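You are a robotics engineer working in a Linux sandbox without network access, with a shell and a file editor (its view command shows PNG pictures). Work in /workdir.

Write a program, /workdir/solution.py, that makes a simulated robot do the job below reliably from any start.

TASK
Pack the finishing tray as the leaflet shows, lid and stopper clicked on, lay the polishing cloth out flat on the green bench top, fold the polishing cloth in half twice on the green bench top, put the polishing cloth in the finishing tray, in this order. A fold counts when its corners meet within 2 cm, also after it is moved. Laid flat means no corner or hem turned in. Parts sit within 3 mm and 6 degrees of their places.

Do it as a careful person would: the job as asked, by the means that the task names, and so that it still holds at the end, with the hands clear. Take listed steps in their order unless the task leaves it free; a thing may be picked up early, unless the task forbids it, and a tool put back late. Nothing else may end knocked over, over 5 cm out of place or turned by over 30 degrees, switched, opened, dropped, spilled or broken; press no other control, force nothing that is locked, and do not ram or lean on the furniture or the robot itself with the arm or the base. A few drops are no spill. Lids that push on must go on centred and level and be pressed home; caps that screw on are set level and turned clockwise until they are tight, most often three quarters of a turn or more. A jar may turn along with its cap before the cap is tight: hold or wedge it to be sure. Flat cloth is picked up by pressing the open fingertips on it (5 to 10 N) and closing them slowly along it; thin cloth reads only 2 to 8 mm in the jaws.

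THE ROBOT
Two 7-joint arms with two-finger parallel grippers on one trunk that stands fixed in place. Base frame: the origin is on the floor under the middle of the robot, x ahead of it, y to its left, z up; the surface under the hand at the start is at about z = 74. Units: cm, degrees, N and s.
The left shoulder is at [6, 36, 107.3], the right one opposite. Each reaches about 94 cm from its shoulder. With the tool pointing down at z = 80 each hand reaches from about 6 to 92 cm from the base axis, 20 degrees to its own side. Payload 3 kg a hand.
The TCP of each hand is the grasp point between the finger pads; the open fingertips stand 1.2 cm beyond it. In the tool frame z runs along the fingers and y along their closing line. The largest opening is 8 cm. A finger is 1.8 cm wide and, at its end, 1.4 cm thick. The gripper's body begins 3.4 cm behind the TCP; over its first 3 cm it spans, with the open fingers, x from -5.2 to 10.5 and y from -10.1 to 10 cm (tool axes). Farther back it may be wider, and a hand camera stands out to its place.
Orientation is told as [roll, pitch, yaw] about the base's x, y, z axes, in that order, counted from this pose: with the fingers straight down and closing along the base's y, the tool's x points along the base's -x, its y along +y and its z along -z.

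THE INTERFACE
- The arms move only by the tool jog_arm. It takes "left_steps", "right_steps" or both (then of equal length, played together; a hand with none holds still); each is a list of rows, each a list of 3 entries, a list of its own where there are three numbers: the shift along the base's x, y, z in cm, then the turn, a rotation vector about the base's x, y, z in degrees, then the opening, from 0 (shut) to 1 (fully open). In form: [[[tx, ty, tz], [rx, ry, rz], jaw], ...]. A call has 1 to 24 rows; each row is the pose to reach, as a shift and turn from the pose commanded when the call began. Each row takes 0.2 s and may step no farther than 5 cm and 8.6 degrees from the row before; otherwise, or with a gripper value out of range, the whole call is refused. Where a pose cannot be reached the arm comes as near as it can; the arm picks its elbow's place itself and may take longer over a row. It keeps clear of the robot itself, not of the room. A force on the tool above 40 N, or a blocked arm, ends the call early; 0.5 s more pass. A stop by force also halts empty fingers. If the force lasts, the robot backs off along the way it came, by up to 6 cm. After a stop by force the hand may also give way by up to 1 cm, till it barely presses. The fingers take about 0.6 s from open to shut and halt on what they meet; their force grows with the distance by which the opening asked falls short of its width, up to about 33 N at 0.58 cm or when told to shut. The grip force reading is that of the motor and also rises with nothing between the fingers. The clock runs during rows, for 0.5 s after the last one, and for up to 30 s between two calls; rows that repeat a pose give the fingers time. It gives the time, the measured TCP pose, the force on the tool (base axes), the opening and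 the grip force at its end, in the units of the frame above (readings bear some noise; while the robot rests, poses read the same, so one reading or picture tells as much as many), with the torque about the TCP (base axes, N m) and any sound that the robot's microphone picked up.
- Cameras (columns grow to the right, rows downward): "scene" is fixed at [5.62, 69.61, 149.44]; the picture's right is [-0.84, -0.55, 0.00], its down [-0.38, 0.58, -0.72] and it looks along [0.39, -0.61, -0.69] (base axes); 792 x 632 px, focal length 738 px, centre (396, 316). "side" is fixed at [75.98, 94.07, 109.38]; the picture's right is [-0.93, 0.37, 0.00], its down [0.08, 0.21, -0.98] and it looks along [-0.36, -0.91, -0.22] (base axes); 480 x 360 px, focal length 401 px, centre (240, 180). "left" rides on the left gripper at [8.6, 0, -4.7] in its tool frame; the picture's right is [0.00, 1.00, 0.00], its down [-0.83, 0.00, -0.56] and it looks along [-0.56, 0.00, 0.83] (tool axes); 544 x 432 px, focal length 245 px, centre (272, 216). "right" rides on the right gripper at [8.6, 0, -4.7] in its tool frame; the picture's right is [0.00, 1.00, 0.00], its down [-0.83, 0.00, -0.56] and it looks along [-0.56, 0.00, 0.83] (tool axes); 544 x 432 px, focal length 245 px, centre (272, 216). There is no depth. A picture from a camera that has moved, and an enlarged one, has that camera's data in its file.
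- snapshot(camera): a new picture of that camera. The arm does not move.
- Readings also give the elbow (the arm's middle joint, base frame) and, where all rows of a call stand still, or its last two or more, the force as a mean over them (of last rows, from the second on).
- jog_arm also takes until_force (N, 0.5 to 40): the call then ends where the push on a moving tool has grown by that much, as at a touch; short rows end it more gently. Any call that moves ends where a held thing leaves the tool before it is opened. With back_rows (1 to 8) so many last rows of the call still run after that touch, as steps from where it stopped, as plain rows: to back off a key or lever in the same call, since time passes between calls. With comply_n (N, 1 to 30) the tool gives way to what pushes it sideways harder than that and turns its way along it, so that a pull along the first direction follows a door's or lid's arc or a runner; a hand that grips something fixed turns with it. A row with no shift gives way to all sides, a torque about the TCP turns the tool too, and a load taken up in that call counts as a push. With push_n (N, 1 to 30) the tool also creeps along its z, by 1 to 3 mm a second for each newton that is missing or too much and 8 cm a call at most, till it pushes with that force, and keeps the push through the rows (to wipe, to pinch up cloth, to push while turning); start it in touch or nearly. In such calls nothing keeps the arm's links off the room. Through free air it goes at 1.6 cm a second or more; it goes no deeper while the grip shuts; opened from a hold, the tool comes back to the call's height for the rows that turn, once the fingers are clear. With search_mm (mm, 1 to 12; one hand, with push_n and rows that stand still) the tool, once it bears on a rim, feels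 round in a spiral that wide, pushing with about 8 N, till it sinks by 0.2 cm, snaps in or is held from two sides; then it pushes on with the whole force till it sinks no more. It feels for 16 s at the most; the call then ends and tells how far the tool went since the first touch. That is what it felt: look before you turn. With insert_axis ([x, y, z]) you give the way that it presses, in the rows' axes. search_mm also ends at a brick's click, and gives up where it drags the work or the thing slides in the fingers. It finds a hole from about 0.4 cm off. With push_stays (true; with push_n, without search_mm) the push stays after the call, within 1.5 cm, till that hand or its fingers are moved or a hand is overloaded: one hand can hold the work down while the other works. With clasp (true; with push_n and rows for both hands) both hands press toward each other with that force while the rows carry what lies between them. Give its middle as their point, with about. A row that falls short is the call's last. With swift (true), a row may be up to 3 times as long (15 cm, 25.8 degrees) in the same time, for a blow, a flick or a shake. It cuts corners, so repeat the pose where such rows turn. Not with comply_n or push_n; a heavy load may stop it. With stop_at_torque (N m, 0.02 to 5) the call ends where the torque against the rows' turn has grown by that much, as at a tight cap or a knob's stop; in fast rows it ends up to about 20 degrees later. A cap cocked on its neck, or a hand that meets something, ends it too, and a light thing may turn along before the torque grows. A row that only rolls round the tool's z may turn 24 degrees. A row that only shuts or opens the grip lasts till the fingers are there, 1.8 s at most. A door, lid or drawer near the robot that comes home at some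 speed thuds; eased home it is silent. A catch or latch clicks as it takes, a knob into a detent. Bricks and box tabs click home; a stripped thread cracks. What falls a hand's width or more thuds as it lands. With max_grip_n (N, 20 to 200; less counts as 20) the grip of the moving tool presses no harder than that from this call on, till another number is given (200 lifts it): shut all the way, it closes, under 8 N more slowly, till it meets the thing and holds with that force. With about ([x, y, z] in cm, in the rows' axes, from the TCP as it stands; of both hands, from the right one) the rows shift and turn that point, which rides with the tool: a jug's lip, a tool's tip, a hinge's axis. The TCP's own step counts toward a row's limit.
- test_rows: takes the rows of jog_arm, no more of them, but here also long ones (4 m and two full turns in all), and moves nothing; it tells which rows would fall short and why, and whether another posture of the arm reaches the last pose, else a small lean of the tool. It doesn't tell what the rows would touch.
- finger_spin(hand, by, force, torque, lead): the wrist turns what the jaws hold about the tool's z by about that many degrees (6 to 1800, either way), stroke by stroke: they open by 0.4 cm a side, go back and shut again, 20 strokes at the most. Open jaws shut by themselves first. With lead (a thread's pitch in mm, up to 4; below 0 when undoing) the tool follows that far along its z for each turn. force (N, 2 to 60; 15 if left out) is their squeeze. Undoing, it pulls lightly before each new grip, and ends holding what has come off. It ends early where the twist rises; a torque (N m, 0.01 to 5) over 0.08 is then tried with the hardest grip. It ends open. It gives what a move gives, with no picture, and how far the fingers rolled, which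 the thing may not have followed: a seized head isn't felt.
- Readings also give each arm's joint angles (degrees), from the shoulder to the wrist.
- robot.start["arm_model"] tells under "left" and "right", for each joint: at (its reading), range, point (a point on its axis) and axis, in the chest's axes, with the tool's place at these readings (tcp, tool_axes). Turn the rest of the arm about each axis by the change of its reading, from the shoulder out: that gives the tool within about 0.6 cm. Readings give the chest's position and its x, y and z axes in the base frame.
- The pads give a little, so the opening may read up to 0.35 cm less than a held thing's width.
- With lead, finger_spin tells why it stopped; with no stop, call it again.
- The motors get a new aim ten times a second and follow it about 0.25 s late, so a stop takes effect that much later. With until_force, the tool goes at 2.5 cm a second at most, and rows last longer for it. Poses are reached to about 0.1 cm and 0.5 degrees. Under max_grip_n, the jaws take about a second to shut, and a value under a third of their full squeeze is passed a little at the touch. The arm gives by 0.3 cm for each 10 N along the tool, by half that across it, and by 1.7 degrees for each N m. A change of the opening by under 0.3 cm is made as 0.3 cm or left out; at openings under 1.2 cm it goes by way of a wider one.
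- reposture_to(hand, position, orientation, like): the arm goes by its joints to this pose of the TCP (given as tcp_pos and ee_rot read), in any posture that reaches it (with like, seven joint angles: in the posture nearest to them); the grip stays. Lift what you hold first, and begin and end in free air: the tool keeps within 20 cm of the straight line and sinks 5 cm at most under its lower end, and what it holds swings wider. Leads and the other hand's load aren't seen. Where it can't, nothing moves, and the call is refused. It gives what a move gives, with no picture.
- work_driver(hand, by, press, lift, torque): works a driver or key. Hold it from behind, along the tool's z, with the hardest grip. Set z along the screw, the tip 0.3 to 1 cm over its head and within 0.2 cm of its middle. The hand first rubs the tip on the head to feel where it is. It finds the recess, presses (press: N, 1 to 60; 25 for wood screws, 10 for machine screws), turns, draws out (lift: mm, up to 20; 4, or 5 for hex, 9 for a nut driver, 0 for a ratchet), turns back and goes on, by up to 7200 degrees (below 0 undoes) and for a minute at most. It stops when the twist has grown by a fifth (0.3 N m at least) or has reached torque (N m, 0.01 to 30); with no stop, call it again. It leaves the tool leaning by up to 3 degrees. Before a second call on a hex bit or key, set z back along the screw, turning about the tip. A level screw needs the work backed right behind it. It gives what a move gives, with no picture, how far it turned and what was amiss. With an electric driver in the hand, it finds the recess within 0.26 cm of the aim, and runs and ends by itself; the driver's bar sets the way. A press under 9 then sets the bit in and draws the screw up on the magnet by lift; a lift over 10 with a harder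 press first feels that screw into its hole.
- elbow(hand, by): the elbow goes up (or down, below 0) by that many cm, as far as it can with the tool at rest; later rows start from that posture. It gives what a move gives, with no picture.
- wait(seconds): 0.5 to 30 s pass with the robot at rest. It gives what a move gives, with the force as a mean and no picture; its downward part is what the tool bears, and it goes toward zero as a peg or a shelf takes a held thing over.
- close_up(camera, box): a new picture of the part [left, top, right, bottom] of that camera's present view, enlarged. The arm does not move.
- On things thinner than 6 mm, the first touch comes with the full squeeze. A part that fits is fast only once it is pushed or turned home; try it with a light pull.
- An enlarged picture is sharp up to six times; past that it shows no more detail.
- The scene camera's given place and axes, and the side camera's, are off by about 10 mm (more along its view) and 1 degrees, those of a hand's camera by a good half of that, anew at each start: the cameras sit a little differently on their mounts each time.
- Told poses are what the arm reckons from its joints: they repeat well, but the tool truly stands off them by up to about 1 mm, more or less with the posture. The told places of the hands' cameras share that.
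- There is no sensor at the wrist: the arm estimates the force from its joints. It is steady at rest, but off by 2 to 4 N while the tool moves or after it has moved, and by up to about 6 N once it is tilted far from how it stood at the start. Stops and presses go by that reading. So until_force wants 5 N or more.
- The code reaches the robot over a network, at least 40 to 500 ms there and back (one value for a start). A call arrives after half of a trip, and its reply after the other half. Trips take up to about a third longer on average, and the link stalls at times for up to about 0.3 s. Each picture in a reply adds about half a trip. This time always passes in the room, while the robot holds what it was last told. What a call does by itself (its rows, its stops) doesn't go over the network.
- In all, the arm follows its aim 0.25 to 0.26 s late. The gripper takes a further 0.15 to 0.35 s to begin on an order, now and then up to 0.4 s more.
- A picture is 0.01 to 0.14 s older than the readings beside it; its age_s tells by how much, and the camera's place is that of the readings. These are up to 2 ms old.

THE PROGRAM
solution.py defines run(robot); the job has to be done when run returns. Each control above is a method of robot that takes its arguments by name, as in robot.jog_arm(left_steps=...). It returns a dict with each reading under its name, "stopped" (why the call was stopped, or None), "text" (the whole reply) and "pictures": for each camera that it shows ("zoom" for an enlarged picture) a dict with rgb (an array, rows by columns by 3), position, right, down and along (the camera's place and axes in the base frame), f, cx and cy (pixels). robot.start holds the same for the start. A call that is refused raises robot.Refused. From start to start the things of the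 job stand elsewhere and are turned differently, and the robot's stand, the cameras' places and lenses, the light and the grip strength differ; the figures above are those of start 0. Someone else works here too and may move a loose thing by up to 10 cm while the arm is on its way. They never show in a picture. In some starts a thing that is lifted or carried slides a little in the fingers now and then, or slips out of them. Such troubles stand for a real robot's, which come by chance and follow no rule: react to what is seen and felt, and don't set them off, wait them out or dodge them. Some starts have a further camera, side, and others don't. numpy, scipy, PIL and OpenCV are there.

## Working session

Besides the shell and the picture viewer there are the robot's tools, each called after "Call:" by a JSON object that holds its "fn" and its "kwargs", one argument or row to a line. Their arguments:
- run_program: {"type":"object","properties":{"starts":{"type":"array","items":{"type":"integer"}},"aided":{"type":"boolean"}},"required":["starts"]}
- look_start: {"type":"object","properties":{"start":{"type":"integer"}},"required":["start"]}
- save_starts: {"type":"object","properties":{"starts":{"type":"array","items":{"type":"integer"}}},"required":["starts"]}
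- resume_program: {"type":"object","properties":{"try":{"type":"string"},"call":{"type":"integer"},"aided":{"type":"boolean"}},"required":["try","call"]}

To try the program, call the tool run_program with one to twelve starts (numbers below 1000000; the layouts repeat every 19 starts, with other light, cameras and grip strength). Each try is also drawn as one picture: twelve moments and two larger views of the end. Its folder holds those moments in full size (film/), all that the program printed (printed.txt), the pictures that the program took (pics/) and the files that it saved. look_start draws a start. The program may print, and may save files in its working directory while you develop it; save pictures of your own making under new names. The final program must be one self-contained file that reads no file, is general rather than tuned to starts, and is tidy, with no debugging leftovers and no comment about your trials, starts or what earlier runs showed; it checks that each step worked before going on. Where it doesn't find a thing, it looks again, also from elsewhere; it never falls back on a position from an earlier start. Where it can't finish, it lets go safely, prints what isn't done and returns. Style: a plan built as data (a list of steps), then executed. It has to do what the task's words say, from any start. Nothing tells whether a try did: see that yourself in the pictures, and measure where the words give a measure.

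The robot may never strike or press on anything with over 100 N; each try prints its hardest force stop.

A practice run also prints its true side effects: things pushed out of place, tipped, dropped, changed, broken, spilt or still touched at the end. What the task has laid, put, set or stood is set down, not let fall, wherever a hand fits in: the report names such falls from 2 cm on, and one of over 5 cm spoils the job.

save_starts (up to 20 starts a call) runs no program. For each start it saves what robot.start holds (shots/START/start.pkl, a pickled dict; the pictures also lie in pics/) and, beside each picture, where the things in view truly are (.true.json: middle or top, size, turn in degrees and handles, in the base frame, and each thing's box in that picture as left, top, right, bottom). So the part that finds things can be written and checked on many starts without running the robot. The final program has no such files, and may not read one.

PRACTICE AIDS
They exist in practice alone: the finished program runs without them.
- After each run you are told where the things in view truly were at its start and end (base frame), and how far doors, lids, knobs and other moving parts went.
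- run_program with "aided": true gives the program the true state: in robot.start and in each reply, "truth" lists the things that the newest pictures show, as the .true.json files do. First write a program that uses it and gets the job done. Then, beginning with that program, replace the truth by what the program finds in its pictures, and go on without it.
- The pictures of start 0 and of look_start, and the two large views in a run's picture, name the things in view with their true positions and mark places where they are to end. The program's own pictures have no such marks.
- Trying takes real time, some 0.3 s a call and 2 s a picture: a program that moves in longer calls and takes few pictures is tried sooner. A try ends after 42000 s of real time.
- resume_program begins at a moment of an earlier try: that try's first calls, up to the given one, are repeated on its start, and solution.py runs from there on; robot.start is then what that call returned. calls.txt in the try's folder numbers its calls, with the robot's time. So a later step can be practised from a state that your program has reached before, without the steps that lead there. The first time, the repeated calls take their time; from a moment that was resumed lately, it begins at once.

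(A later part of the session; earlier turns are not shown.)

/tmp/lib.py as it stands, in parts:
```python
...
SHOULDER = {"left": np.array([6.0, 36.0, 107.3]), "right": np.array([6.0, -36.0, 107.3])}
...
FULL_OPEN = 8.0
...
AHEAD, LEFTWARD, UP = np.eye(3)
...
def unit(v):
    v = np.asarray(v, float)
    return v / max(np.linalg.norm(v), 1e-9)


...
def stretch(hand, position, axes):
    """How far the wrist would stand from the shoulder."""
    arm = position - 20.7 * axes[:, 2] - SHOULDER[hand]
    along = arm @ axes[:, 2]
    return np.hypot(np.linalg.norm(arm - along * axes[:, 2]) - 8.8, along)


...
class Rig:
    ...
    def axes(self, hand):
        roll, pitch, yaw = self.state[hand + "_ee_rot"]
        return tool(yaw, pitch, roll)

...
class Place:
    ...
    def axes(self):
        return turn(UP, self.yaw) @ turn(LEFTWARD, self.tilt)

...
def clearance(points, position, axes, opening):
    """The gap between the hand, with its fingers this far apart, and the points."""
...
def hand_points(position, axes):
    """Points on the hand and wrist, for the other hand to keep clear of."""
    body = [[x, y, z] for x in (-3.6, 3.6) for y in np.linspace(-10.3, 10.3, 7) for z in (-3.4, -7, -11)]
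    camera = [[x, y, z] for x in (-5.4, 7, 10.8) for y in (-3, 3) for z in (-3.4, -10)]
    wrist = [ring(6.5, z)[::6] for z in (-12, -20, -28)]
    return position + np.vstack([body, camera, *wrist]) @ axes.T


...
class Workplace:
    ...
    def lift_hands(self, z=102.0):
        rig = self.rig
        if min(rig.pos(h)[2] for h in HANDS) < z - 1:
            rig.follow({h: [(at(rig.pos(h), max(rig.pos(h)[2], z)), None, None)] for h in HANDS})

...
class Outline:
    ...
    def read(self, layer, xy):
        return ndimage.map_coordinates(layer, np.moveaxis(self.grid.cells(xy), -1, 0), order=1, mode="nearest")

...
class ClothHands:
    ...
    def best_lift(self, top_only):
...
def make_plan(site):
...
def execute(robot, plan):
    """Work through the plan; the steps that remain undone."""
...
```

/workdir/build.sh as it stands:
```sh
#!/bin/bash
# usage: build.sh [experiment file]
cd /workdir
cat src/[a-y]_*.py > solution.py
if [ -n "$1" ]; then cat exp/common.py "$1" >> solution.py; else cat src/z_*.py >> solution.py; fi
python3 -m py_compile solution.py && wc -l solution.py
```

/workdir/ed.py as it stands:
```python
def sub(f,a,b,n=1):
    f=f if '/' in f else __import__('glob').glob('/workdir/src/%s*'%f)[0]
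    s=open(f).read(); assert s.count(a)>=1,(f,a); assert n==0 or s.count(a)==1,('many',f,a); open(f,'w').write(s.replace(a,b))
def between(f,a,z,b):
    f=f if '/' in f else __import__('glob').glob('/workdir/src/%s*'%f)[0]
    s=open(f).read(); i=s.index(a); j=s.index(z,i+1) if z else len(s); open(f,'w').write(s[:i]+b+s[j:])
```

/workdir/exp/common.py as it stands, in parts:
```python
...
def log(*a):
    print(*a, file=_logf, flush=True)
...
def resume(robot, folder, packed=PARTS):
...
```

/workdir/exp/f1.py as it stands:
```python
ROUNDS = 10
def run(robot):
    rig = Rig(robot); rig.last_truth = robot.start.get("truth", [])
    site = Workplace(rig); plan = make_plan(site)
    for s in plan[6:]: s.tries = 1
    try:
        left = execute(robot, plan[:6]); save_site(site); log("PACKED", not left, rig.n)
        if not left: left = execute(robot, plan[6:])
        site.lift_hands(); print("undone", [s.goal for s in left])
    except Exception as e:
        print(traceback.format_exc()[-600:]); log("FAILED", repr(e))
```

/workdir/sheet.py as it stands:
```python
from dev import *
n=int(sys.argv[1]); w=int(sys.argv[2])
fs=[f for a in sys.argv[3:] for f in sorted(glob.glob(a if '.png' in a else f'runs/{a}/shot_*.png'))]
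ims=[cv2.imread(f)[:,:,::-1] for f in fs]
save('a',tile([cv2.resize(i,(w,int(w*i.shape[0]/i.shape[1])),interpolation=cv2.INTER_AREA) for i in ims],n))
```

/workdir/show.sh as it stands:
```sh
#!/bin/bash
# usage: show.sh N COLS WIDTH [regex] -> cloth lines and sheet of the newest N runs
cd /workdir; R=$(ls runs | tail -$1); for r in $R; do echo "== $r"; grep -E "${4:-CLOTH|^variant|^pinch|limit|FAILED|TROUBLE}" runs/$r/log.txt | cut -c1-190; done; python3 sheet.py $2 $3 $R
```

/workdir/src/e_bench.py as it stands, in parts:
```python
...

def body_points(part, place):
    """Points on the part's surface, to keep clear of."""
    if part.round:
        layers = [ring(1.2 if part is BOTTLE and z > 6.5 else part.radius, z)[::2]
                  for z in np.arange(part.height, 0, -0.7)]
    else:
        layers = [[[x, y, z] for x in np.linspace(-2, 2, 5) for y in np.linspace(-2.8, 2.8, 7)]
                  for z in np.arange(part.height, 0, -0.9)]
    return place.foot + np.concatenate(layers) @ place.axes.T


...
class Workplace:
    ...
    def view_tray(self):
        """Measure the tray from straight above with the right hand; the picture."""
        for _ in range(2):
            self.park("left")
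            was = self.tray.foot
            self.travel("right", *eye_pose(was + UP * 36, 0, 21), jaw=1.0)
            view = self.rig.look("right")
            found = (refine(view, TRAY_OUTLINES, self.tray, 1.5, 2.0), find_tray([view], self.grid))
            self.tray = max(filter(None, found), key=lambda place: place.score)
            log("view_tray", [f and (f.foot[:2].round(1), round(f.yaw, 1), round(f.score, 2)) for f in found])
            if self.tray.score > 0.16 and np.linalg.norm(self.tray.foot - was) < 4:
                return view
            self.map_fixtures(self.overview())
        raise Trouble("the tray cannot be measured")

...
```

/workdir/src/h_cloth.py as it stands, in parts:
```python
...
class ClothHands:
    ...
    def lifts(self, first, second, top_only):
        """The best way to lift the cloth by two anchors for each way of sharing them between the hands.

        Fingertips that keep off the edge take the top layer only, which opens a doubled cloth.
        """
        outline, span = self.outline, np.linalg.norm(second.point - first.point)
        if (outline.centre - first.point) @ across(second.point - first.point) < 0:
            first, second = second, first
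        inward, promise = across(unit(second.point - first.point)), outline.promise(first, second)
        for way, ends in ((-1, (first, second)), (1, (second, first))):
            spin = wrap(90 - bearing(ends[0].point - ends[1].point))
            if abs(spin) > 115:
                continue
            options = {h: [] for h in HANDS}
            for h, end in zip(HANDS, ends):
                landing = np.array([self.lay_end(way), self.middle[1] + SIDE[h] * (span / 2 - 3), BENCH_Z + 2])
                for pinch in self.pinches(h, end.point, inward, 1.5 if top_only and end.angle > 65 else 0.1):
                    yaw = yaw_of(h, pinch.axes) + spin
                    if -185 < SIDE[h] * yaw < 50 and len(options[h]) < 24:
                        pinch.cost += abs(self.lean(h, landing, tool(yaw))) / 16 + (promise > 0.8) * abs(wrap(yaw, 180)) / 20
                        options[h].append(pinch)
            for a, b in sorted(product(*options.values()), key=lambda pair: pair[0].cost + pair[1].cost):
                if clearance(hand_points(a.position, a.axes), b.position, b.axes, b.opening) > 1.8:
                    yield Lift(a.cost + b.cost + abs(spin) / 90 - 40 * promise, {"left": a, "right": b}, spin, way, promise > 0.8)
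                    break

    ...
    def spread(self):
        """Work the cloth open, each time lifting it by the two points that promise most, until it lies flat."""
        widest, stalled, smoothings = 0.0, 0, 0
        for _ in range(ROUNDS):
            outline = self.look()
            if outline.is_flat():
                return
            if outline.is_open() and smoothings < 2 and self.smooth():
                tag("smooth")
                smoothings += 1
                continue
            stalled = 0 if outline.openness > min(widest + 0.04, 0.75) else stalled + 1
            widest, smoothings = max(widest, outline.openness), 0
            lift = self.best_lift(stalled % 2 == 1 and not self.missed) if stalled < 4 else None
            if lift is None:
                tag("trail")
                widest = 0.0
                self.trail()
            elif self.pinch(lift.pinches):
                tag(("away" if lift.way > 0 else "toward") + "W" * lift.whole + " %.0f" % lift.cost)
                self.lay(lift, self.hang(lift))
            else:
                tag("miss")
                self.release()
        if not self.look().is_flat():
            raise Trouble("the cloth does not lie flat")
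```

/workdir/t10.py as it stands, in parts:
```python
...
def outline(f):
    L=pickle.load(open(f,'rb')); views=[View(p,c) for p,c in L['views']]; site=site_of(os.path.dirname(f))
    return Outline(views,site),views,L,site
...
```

Call:
{"fn": "run_program", "kwargs": {
  "starts": [0,7],
  "aided": true
}}

```text
start 0: the program ran to its end; ended at 388 s after 211 calls; force stops 0; side effects: polishing cloth is still touched; picture: runs/066_start0/film.png
truly, at the start (base frame, cm): wax tin middle [37.1, 35.8, 76.0], turned -122.0 degrees; teak oil bottle middle [62.5, 32.5, 78.1], turned 125.0 degrees; cork rubbing block middle [49.5, 9.6, 75.8], turned -16.0 degrees; wax tin lid middle [39.0, 20.8, 74.6], turned 173.0 degrees; bottle stopper middle [46.8, 15.8, 75.2], turned 102.0 degrees; polishing cloth middle [69.9, 19.3, 75.8], its own corners [[64.9, 27.5, 74.2], [57.7, 20.6, 74.1], [79.7, 15.6, 74.1], [72.0, 25.3, 74.1]], 27% lying open; green bench top top [58.5, -10.0, 74.0], turned -90.0 degrees; finishing tray top [43.5, -43.0, 74.6], turned -90.0 degrees; leaflet middle [74.0, -16.7, 87.3], turned -91.0 degrees; finishing tray middle [47.0, -43.0, 75.4], turned -90.0 degrees
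truly, at the end (base frame, cm): wax tin middle [58.2, -35.3, 77.2], turned 145.0 degrees; teak oil bottle middle [58.3, -43.2, 79.3], turned 134.0 degrees; cork rubbing block middle [58.2, -50.7, 77.0], turned 90.0 degrees; wax tin lid middle [58.2, -35.3, 79.0], turned 153.0 degrees; bottle stopper middle [58.3, -43.2, 83.4], turned 0.0 degrees; polishing cloth middle [46.8, 19.8, 75.6], its own corners [[42.8, 20.3, 74.6], [55.2, 2.2, 74.1], [42.6, 13.2, 74.1], [46.4, 35.7, 75.1]], 31% lying open; green bench top top [58.5, -10.0, 74.0], turned -90.0 degrees; finishing tray top [43.5, -43.0, 74.6], turned -90.0 degrees; leaflet middle [74.0, -16.7, 87.3], turned -91.0 degrees
                      ~~~~~~~^^^^^^^^^^^^^^^^^
  File "solution.py", line 2043, in execute
    if attempt(robot, step.goal, step.action):
       ~~~~~~~^^^^^^^^^^^^^^^^^^^^^^^^^^^^^^^
  File "solution.py", line 2029, in attempt
    action()
    ~~~~~~^^
  File "solution.py", line 1990, in lay_flat
    self.spread()
    ~~~~~~~~~~~^^
  File "solution.py", line 1825, in spread
    tag(("away" if lift.way > 0 else "toward") + "W" * lift.whole + " %.0f" % lift.cost)
                                                 ~~~~^~~~~~~~~~~~
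TypeError: can't multiply sequence by non-int of type 'numpy.bool'

start 7: the program ran to its end; ended at 392 s after 207 calls; force stops 0; side effects: polishing cloth is still touched; picture: runs/066_start7/film.png
truly, at the start (base frame, cm): wax tin middle [29.3, -3.5, 76.0], turned -31.0 degrees; teak oil bottle middle [46.2, 30.6, 78.1], turned -26.0 degrees; cork rubbing block middle [35.7, 16.3, 75.8], turned -70.0 degrees; wax tin lid middle [26.8, 17.4, 74.6], turned 5.0 degrees; bottle stopper middle [38.8, -3.5, 75.2], turned 30.0 degrees; polishing cloth middle [60.0, 20.0, 75.9], its own corners [[54.3, 25.5, 74.1], [48.6, 17.0, 74.4], [67.7, 13.7, 74.1], [64.4, 28.4, 74.1]], 25% lying open; green bench top top [48.5, -10.0, 74.0], turned -90.0 degrees; finishing tray top [33.5, -43.0, 74.6], turned -90.0 degrees; leaflet middle [66.1, -18.1, 87.3], turned -93.0 degrees; finishing tray middle [37.0, -43.0, 75.4], turned -90.0 degrees
truly, at the end (base frame, cm): wax tin middle [48.2, -35.5, 77.2], turned -66.0 degrees; teak oil bottle middle [48.2, -43.4, 79.3], turned -70.0 degrees; cork rubbing block middle [48.2, -50.8, 77.0], turned -90.0 degrees; wax tin lid middle [48.2, -35.5, 79.0], turned 7.0 degrees; bottle stopper middle [48.2, -43.4, 83.4], turned -5.0 degrees; polishing cloth middle [59.6, 21.0, 76.7], its own corners [[51.9, 29.1, 74.1], [49.8, 18.2, 76.2], [67.8, 13.8, 74.1], [64.0, 26.3, 74.1]], 23% lying open; green bench top top [48.5, -10.0, 74.0], turned -90.0 degrees; finishing tray top [33.5, -43.0, 74.6], turned -90.0 degrees; leaflet middle [66.1, -18.1, 87.3], turned -93.0 degrees
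                      ~~~~~~~^^^^^^^^^^^^^^^^^
  File "solution.py", line 2043, in execute
    if attempt(robot, step.goal, step.action):
       ~~~~~~~^^^^^^^^^^^^^^^^^^^^^^^^^^^^^^^
  File "solution.py", line 2029, in attempt
    action()
    ~~~~~~^^
  File "solution.py", line 1990, in lay_flat
    self.spread()
    ~~~~~~~~~~~^^
  File "solution.py", line 1825, in spread
    tag(("away" if lift.way > 0 else "toward") + "W" * lift.whole + " %.0f" % lift.cost)
                                                 ~~~~^~~~~~~~~~~~
TypeError: can't multiply sequence by non-int of type 'numpy.bool'
```

```bash
cd /workdir; ./show.sh 2 6 300 "CLOTH|^pinch|limit|FAILED|TROUBLE|^size|view_tray|PACKED"
```

```text
== 066_start0
view_tray [(array([ 47. , -42.9]), np.float64(-0.1), np.float64(0.49)), (array([ 47. , -42.9]), np.float64(-0.1), np.float64(0.49))]
view_tray [(array([ 47., -43.]), np.float64(-0.1), np.float64(0.47)), (array([ 47., -43.]), np.float64(-0.1), np.float64(0.47))]
view_tray [(array([ 46.9, -43. ]), np.float64(-0.1), np.float64(0.46)), (array([ 46.9, -43. ]), np.float64(-0.1), np.float64(0.46))]
view_tray [(array([ 47. , -42.9]), np.float64(-0.0), np.float64(0.43)), (array([ 47. , -42.9]), np.float64(-0.0), np.float64(0.43))]
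view_tray [(array([ 47., -43.]), np.float64(-0.1), np.float64(0.44)), (array([ 47., -43.]), np.float64(-0.1), np.float64(0.44))]
PACKED True 181
CLOTH #188 look1  A0.25 slack 15.6 ext [16.5 25.4] 64.9,27.5,0.2 57.7,20.6,0.1 79.7,15.6,0.1 72.0,25.3,0.1 | pairs 7.4 10.0 top 6.2 open 0.27
pinch left stretch 64 tare 0.1 z 0.14 w 0.24
CLOTH #205 look2 trail A0.32 slack 15.9 ext [15.2 37.3] 42.4,19.3,1.1 56.2,1.1,0.4 41.5,13.0,0.1 48.2,37.7,2.3 | pairs 6.4 18.9 top 3.3 open 0.34
pinch left stretch 35 tare 0.3 z 0.27 w 0.32 right stretch 50 tare 0.4 z 0.15 w 0.20
FAILED TypeError("can't multiply sequence by non-int of type 'numpy.bool'")
== 066_start7
view_tray [(array([ 37. , -43.1]), np.float64(-0.0), np.float64(0.53)), (array([ 37. , -43.1]), np.float64(-0.0), np.float64(0.53))]
view_tray [(array([ 37. , -43.1]), np.float64(-0.1), np.float64(0.5)), (array([ 37. , -43.1]), np.float64(-0.0), np.float64(0.5))]
view_tray [(array([ 37. , -43.1]), np.float64(-0.1), np.float64(0.49)), (array([ 37. , -43.1]), np.float64(-0.1), np.float64(0.49))]
view_tray [(array([ 36.9, -43.1]), np.float64(-0.1), np.float64(0.48)), (array([ 36.9, -43.1]), np.float64(-0.1), np.float64(0.48))]
view_tray [(array([ 37., -43.]), np.float64(0.0), np.float64(0.47)), (array([ 37., -43.]), np.float64(-0.0), np.float64(0.47))]
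PACKED True 168
CLOTH #175 look1  A0.21 slack 15.3 ext [16.4 21.3] 54.3,25.5,0.1 48.6,17.0,0.4 67.7,13.7,0.1 64.4,28.4,0.1 | pairs 10.2 10.5 top 6.7 open 0.25
CLOTH #187 look2 miss A0.21 slack 15.2 ext [16.3 21.2] 54.3,25.5,0.1 48.6,17.0,0.4 67.7,13.7,0.1 64.4,28.4,0.1 | pairs 10.2 10.5 top 6.7 open 0.25
CLOTH #199 look3 miss A0.21 slack 15.2 ext [16.3 21.3] 54.3,25.5,0.1 48.6,17.0,0.4 67.7,13.7,0.1 64.4,28.4,0.1 | pairs 10.2 10.5 top 6.7 open 0.25
pinch left stretch 55 tare -0.5 z 0.16 w 0.23 right stretch 62 tare 0.5 z 0.38 w 0.38
FAILED TypeError("can't multiply sequence by non-int of type 'numpy.bool'")
```

View /workdir/v/a.png

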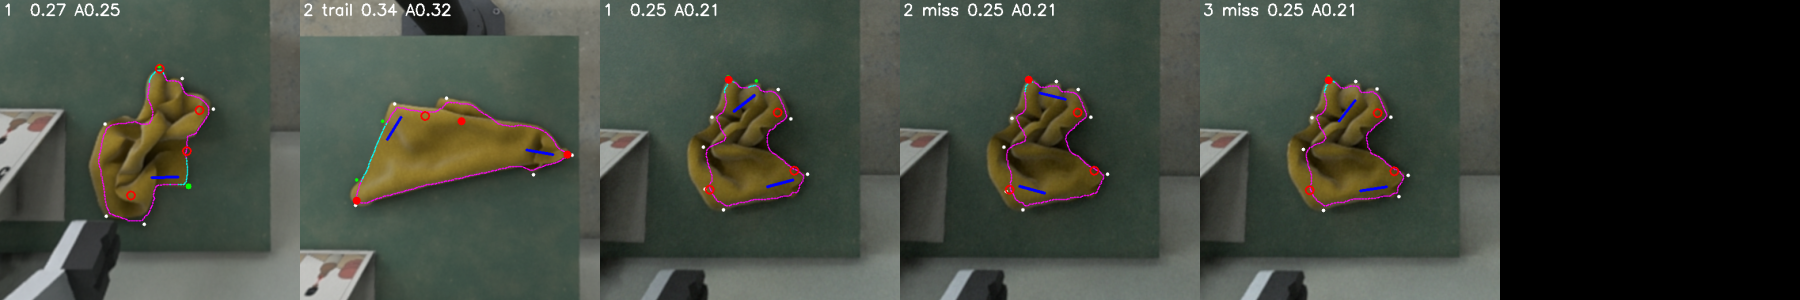

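```bash
cd /workdir && sed -n '/PACKED/,$p' runs/066_start7/log.txt | cut -c1-250 | sed -n 4,24p; grep -n "" runs/066_start7/calls.txt | tail -42 | head -6;  grep -n "" runs/066_start0/calls.txt | tail -33 | head -6
```

```text
#173  t=310 (1s) l [46.86, 31.71, 112.59] [0, -2, 0] w8.00 F[1.1, 0.5, 1.0] e6 r [46.87, -4.05, 112.5] [0, -2, 0] w7.98 F[-2.1, 0.4, 0.4] e-26  
CLOTH #175 look1  A0.21 slack 15.3 ext [16.4 21.3] 54.3,25.5,0.1 48.6,17.0,0.4 67.7,13.7,0.1 64.4,28.4,0.1 | pairs 10.2 10.5 top 6.7 open 0.25
poses [('left', array([66.6, 25.9, 75.3]), -165, array([ 0.,  0., -1.])), ('right', array([52.7, 19.7, 75.3]), 38, array([ 0.,  0., -1.]))]
#176  t=317 (4s) l [57.39, 32.01, 105.24] [0, -1, -105] w4.20 F[-0.3, 0.0, -1.1] e2 r [48.58, 7.28, 105.31] [0, -1, 24] w4.18 F[-0.5, -0.4, 1.1] e-23  
#177  t=323 (3s) l [65.81, 27.82, 89.14] [0, 0, -165] w4.20 F[0.4, 2.4, -0.7] e26 r [51.96, 17.94, 89.3] [0, 0, 38] w4.18 F[1.3, -0.6, -0.8] e-18 stopped in row 13 (left hand): the arm was blocked (arm near the other arm) 
#178 elbow t=325 (1s) r [51.77, 18.09, 89.44] [0, 0, 38] w4.18 F[-1.9, -0.9, -0.6] e-6  
#179  t=327 (1s) l [66.14, 26.93, 83.19] [0, 0, -165] w4.20 F[-2.5, 0.2, -0.4] e25 r [52.23, 18.83, 83.23] [0, 0, 38] w4.18 F[-1.4, -0.3, 0.0] e-10 stopped in row 6 (left hand): the arm was blocked (arm near the other arm); 
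move miss
#180  t=330 (2s) l [66.12, 26.9, 91.23] [0, 0, -165] w4.20 F[-0.6, -0.4, -1.8] e25 r [52.18, 18.84, 91.28] [0, 0, 38] w4.18 F[-2.2, 0.2, -0.7] e-9  
#181  t=332 (1s) l [66.16, 26.89, 98.42] [0, 0, -165] w4.20 F[1.1, 0.9, -0.5] e25 r [52.23, 18.84, 95.94] [0, 0, 38] w4.18 F[-0.8, -0.6, -0.1] e-6  
#182  t=337 (3s) l [62.38, 32.1, 111.5] [0, 21, 0] w8.00 F[1.7, -0.2, 0.0] e18 r [62.3, -3.98, 111.46] [0, 21, 0] w7.98 F[-1.7, 1.4, -1.0] e-6  
#185  t=340 (2s) l [46.76, 31.85, 112.62] [0, -2, -1] w8.00 F[-1.0, 1.7, -1.2] e29 r [46.82, -4.07, 112.63] [0, -2, 0] w7.98 F[-1.5, -0.3, 0.1] e6  
CLOTH #187 look2 miss A0.21 slack 15.2 ext [16.3 21.2] 54.3,25.5,0.1 48.6,17.0,0.4 67.7,13.7,0.1 64.4,28.4,0.1 | pairs 10.2 10.5 top 6.7 open 0.25
poses [('left', array([67.6, 17.6, 75.3]), -194, array([ 0.,  0., -1.])), ('right', array([51.4, 21.1, 75.3]), -14, array([ 0.,  0., -1.]))]
#188  t=347 (4s) l [57.7, 26.84, 105.53] [0, -1, -120] w4.20 F[-0.4, -1.1, 0.1] e28 r [47.72, 7.69, 105.52] [0, -1, -9] w4.98 F[-0.9, 0.0, 0.4] e-6  
#189  t=350 (2s) l [65.23, 22.42, 97.86] [0, 0, 166] w4.20 F[-0.2, 0.2, 0.2] e25 r [48.83, 16.11, 98.47] [0, 0, -14] w4.98 F[-1.5, -0.4, -0.6] e-9  
#190 elbow t=352 (1s) r [48.82, 16.09, 98.51] [0, 0, -14] w4.98 F[-1.3, -0.5, -0.1] e-5  
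#191  t=353 (1s) l [65.24, 22.23, 97.0] [0, 0, 166] w4.20 F[-0.7, 0.1, 1.7] e25 r [48.82, 16.11, 98.5] [0, 0, -14] w4.98 F[-0.6, -1.2, -0.9] e-5  
move miss
#192  t=356 (2s) l [65.24, 22.2, 104.97] [0, 0, 166] w4.20 F[0.8, 0.6, -1.2] e24 r [48.76, 16.07, 106.51] [0, 0, -14] w4.18 F[-1.4, 0.3, -0.7] e-6  
#193  t=359 (2s) l [63.87, 27.14, 108.2] [0, 11, -97] w8.00 F[1.5, 1.1, -0.3] e24 r [55.57, 6.08, 109.01] [0, 11, -7] w7.98 F[-1.3, -0.1, 1.2] e-6  
166:166 297.9 s jog_arm
167:167 300.3 s jog_arm
168:168 301.3 s jog_arm
169:169 303.0 s jog_arm
170:170 307.2 s jog_arm
171:171 307.4 s snapshot
179:179 307.9 s jog_arm
180:180 310.1 s jog_arm
181:181 311.1 s jog_arm
182:182 312.4 s jog_arm
183:183 315.5 s jog_arm
184:184 315.6 s snapshot
```

```bash
cd /workdir && python3 - <<'EOF'
from ed import *
sub('e_','''def body_points(''','''def arm_line(hand, position, axes):
    """Points along the middle of the wrist and the forearm, with the elbow up."""
    wrist = position - 20.7 * axes[:, 2]
    back = SHOULDER[hand] - wrist
    joint = wrist + 8.8 * unit(back - (back @ axes[:, 2]) * axes[:, 2])
    elbow = (joint + SHOULDER[hand]) / 2 + UP * np.sqrt(max(36 ** 2 - stretch(hand, position, axes) ** 2 / 4, 0))
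    bends = (position - 10 * axes[:, 2], wrist, joint, elbow)
    return np.vstack([np.linspace(a, b, 10) for a, b in zip(bends, bends[1:])])


def arms_apart(left, right):
    """Whether the two hands can take these poses at once."""
    gaps = np.linalg.norm(arm_line("left", *left)[:, None] - arm_line("right", *right), axis=-1)
    return gaps.min() > 13.5 and clearance(hand_points(*left), *right, FULL_OPEN / 2) > 1.8


def body_points(''')
sub('h_','''if clearance(hand_points(a.position, a.axes), b.position, b.axes, b.opening) > 1.8:''','''if arms_apart((a.position, a.axes), (b.position, b.axes)):''')
sub('h_','"W" * lift.whole','"W" * int(lift.whole)')
sub('h_','''            lift = self.best_lift(stalled % 2 == 1 and not self.missed) if stalled < 4 else None''','''            liftable = stalled < 4 and outline.centre[0] < self.back - 6
            lift = self.best_lift(stalled % 2 == 1 and not self.missed) if liftable else None''')
sub('e_','self.tray.score > 0.16','self.tray.score > 0.25')
sub('e_','''            log("view_tray", [f and (f.foot[:2].round(1), round(f.yaw, 1), round(f.score, 2)) for f in found])
''','''            log("view_tray", self.tray.foot, "%.1f %.2f" % (self.tray.yaw, self.tray.score))
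''')
EOF
cat > exp/c1.py <<'EOF'
ROUNDS = 10
def run(robot):
    rig, site, pk = resume(robot, open("/workdir/folder.txt").read().strip())
    plan = make_plan(site)
    for s in plan[6:]: s.tries = 1
    try:
        left = execute(robot, plan[6:])
        site.lift_hands(); print("undone", [s.goal for s in left])
    except Exception as e:
        print(traceback.format_exc()[-600:]); log("FAILED", repr(e))
EOF
./build.sh exp/f1.py
```

```text
2213 solution.py
```

Call:
{"fn": "run_program", "kwargs": {
  "starts": [0,3,7,14],
  "aided": true
}}

```text
start 0: the program ran to its end; ended at 761 s after 377 calls; force stops 0; side effects: none; picture: runs/067_start0/film.png
truly, at the start (base frame, cm): wax tin middle [37.1, 35.8, 76.0], turned -122.0 degrees; teak oil bottle middle [62.5, 32.5, 78.1], turned 125.0 degrees; cork rubbing block middle [49.5, 9.6, 75.8], turned -16.0 degrees; wax tin lid middle [39.0, 20.8, 74.6], turned 173.0 degrees; bottle stopper middle [46.8, 15.8, 75.2], turned 102.0 degrees; polishing cloth middle [69.9, 19.3, 75.8], its own corners [[64.9, 27.5, 74.2], [57.7, 20.6, 74.1], [79.7, 15.6, 74.1], [72.0, 25.3, 74.1]], 27% lying open; green bench top top [58.5, -10.0, 74.0], turned -90.0 degrees; finishing tray top [43.5, -43.0, 74.6], turned -90.0 degrees; leaflet middle [74.0, -16.7, 87.3], turned -91.0 degrees; finishing tray middle [47.0, -43.0, 75.4], turned -90.0 degrees
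truly, at the end (base frame, cm): wax tin middle [58.2, -35.4, 77.2], turned 145.0 degrees; teak oil bottle middle [58.3, -43.3, 79.3], turned 133.0 degrees; cork rubbing block middle [58.1, -50.8, 77.0], turned 90.0 degrees; wax tin lid middle [58.2, -35.4, 79.0], turned 153.0 degrees; bottle stopper middle [58.3, -43.3, 83.4], turned 0.0 degrees; polishing cloth middle [48.1, 0.5, 74.4], its own corners [[59.7, 8.3, 74.3], [37.5, 16.4, 75.9], [29.4, -12.7, 74.1], [55.2, -10.3, 74.1]], 86% lying open; green bench top top [58.5, -10.0, 74.0], turned -90.0 degrees; finishing tray top [43.5, -43.0, 74.6], turned -90.0 degrees
Could not lay the cloth out flat: the cloth does not lie flat
undone ['lay the cloth out flat', 'fold the cloth in half', 'fold the cloth in half again', 'put the cloth in the tray']

start 3: the program ran to its end; ended at 857 s after 367 calls; force stops 0; side effects: none; picture: runs/067_start3/film.png
truly, at the start (base frame, cm): wax tin middle [41.2, 6.1, 76.0], turned 160.0 degrees; teak oil bottle middle [45.6, 40.6, 78.1], turned 82.0 degrees; cork rubbing block middle [51.9, 17.8, 75.8], turned -124.0 degrees; wax tin lid middle [42.4, 29.3, 74.6], turned 56.0 degrees; bottle stopper middle [53.4, 28.2, 75.2], turned 14.0 degrees; polishing cloth middle [76.8, 24.9, 76.0], its own corners [[70.1, 29.3, 74.1], [67.7, 19.9, 74.3], [84.4, 24.3, 74.2], [84.1, 32.9, 74.7]], 23% lying open; green bench top top [63.5, -5.0, 74.0], turned -90.0 degrees; finishing tray top [48.5, -38.0, 74.6], turned -90.0 degrees; leaflet middle [79.2, -12.7, 87.3], turned -92.0 degrees; finishing tray middle [52.0, -38.0, 75.4], turned -90.0 degrees
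truly, at the end (base frame, cm): wax tin middle [63.3, -30.5, 77.2], turned 130.0 degrees; teak oil bottle middle [63.1, -38.4, 79.3], turned 28.0 degrees; cork rubbing block middle [63.1, -45.7, 77.0], turned -90.0 degrees; wax tin lid middle [63.3, -30.5, 79.0], turned -55.0 degrees; bottle stopper middle [63.1, -38.4, 83.4], turned -23.0 degrees; polishing cloth middle [47.6, 0.9, 74.5], its own corners [[56.5, 13.1, 75.0], [31.6, 15.1, 74.5], [34.4, -12.3, 74.1], [64.1, -12.1, 76.0]], 82% lying open; green bench top top [63.5, -5.0, 74.0], turned -90.0 degrees; finishing tray top [48.5, -38.0, 74.6], turned -90.0 degrees
Could not lay the cloth out flat: the cloth does not lie flat
undone ['lay the cloth out flat', 'fold the cloth in half', 'fold the cloth in half again', 'put the cloth in the tray']

start 7: the program ran to its end; ended at 780 s after 352 calls; force stops 0; side effects: polishing cloth is still touched; picture: runs/067_start7/film.png
truly, at the start (base frame, cm): wax tin middle [29.3, -3.5, 76.0], turned -31.0 degrees; teak oil bottle middle [46.2, 30.6, 78.1], turned -26.0 degrees; cork rubbing block middle [35.7, 16.3, 75.8], turned -70.0 degrees; wax tin lid middle [26.8, 17.4, 74.6], turned 5.0 degrees; bottle stopper middle [38.8, -3.5, 75.2], turned 30.0 degrees; polishing cloth middle [60.0, 20.0, 75.9], its own corners [[54.3, 25.5, 74.1], [48.6, 17.0, 74.4], [67.7, 13.7, 74.1], [64.4, 28.4, 74.1]], 25% lying open; green bench top top [48.5, -10.0, 74.0], turned -90.0 degrees; finishing tray top [33.5, -43.0, 74.6], turned -90.0 degrees; leaflet middle [66.1, -18.1, 87.3], turned -93.0 degrees; finishing tray middle [37.0, -43.0, 75.4], turned -90.0 degrees
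truly, at the end (base frame, cm): wax tin middle [48.5, -36.0, 77.2], turned -35.0 degrees; teak oil bottle middle [48.2, -43.7, 79.3], turned -72.0 degrees; cork rubbing block middle [48.1, -51.1, 77.0], turned -92.0 degrees; wax tin lid middle [48.5, -36.0, 79.0], turned 9.0 degrees; bottle stopper middle [48.2, -43.7, 83.4], turned -6.0 degrees; polishing cloth middle [32.8, 2.7, 74.4], its own corners [[21.1, -16.8, 74.1], [50.8, -7.4, 76.1], [44.9, 16.6, 74.1], [18.9, 14.3, 76.1]], 80% lying open; green bench top top [48.5, -10.0, 74.0], turned -90.0 degrees; finishing tray top [33.6, -43.0, 74.6], turned -92.0 degrees; leaflet middle [66.1, -18.1, 87.3], turned -93.0 degrees; finishing tray middle [37.1, -43.1, 75.4], turned -92.0 degrees
Could not lay the cloth out flat: the left hand cannot reach [ 38.  19. 112.]
undone ['lay the cloth out flat', 'fold the cloth in half', 'fold the cloth in half again', 'put the cloth in the tray']

start 14: the program ran to its end; ended at 780 s after 359 calls; force stops 0; side effects: none; picture: runs/067_start14/film.png
truly, at the start (base frame, cm): wax tin middle [45.1, 26.6, 76.0], turned 66.0 degrees; teak oil bottle middle [44.7, 0.8, 78.1], turned -115.0 degrees; cork rubbing block middle [47.2, 14.4, 75.8], turned -6.0 degrees; wax tin lid middle [64.7, 3.3, 74.6], turned -106.0 degrees; bottle stopper middle [54.8, 17.4, 75.2], turned 38.0 degrees; polishing cloth middle [71.0, 27.2, 76.1], its own corners [[65.1, 31.7, 74.1], [60.6, 22.1, 74.1], [81.2, 25.7, 74.3], [74.6, 36.9, 74.1]], 23% lying open; green bench top top [68.5, -10.0, 74.0], turned -90.0 degrees; finishing tray top [53.5, -43.0, 74.6], turned -90.0 degrees; finishing tray middle [57.0, -43.0, 75.4], turned -90.0 degrees; leaflet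 middle [87.3, -27.1, 87.3], turned -92.0 degrees
truly, at the end (base frame, cm): wax tin middle [68.2, -35.3, 77.2], turned 29.0 degrees; teak oil bottle middle [68.2, -43.3, 79.3], turned -149.0 degrees; cork rubbing block middle [68.1, -50.7, 77.0], turned 90.0 degrees; wax tin lid middle [68.2, -35.3, 79.0], turned -130.0 degrees; bottle stopper middle [68.2, -43.3, 83.4], turned 0.0 degrees; polishing cloth middle [53.8, -0.7, 74.3], its own corners [[67.8, -18.4, 74.1], [38.5, -14.3, 74.1], [38.8, 17.4, 74.3], [67.5, 11.2, 74.1]], 90% lying open; green bench top top [68.5, -10.0, 74.0], turned -90.0 degrees; finishing tray top [53.5, -43.0, 74.6], turned -90.0 degrees
Could not lay the cloth out flat: the cloth does not lie flat
undone ['lay the cloth out flat', 'fold the cloth in half', 'fold the cloth in half again', 'put the cloth in the tray']
```

```bash
cd /workdir; ./show.sh 4 8 235 "CLOTH.*(fold|tray)|limit|blocked|FAILED|TROUBLE|^size|PACKED"
```

```text
== 067_start0
PACKED True 181
TROUBLE lay the cloth out flat the cloth does not lie flat
== 067_start14
PACKED True 161
TROUBLE lay the cloth out flat the cloth does not lie flat
== 067_start3
PACKED True 185
TROUBLE lay the cloth out flat the cloth does not lie flat
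== 067_start7
PACKED True 171
TROUBLE lay the cloth out flat the left hand cannot reach [ 38.  19. 112.]
```

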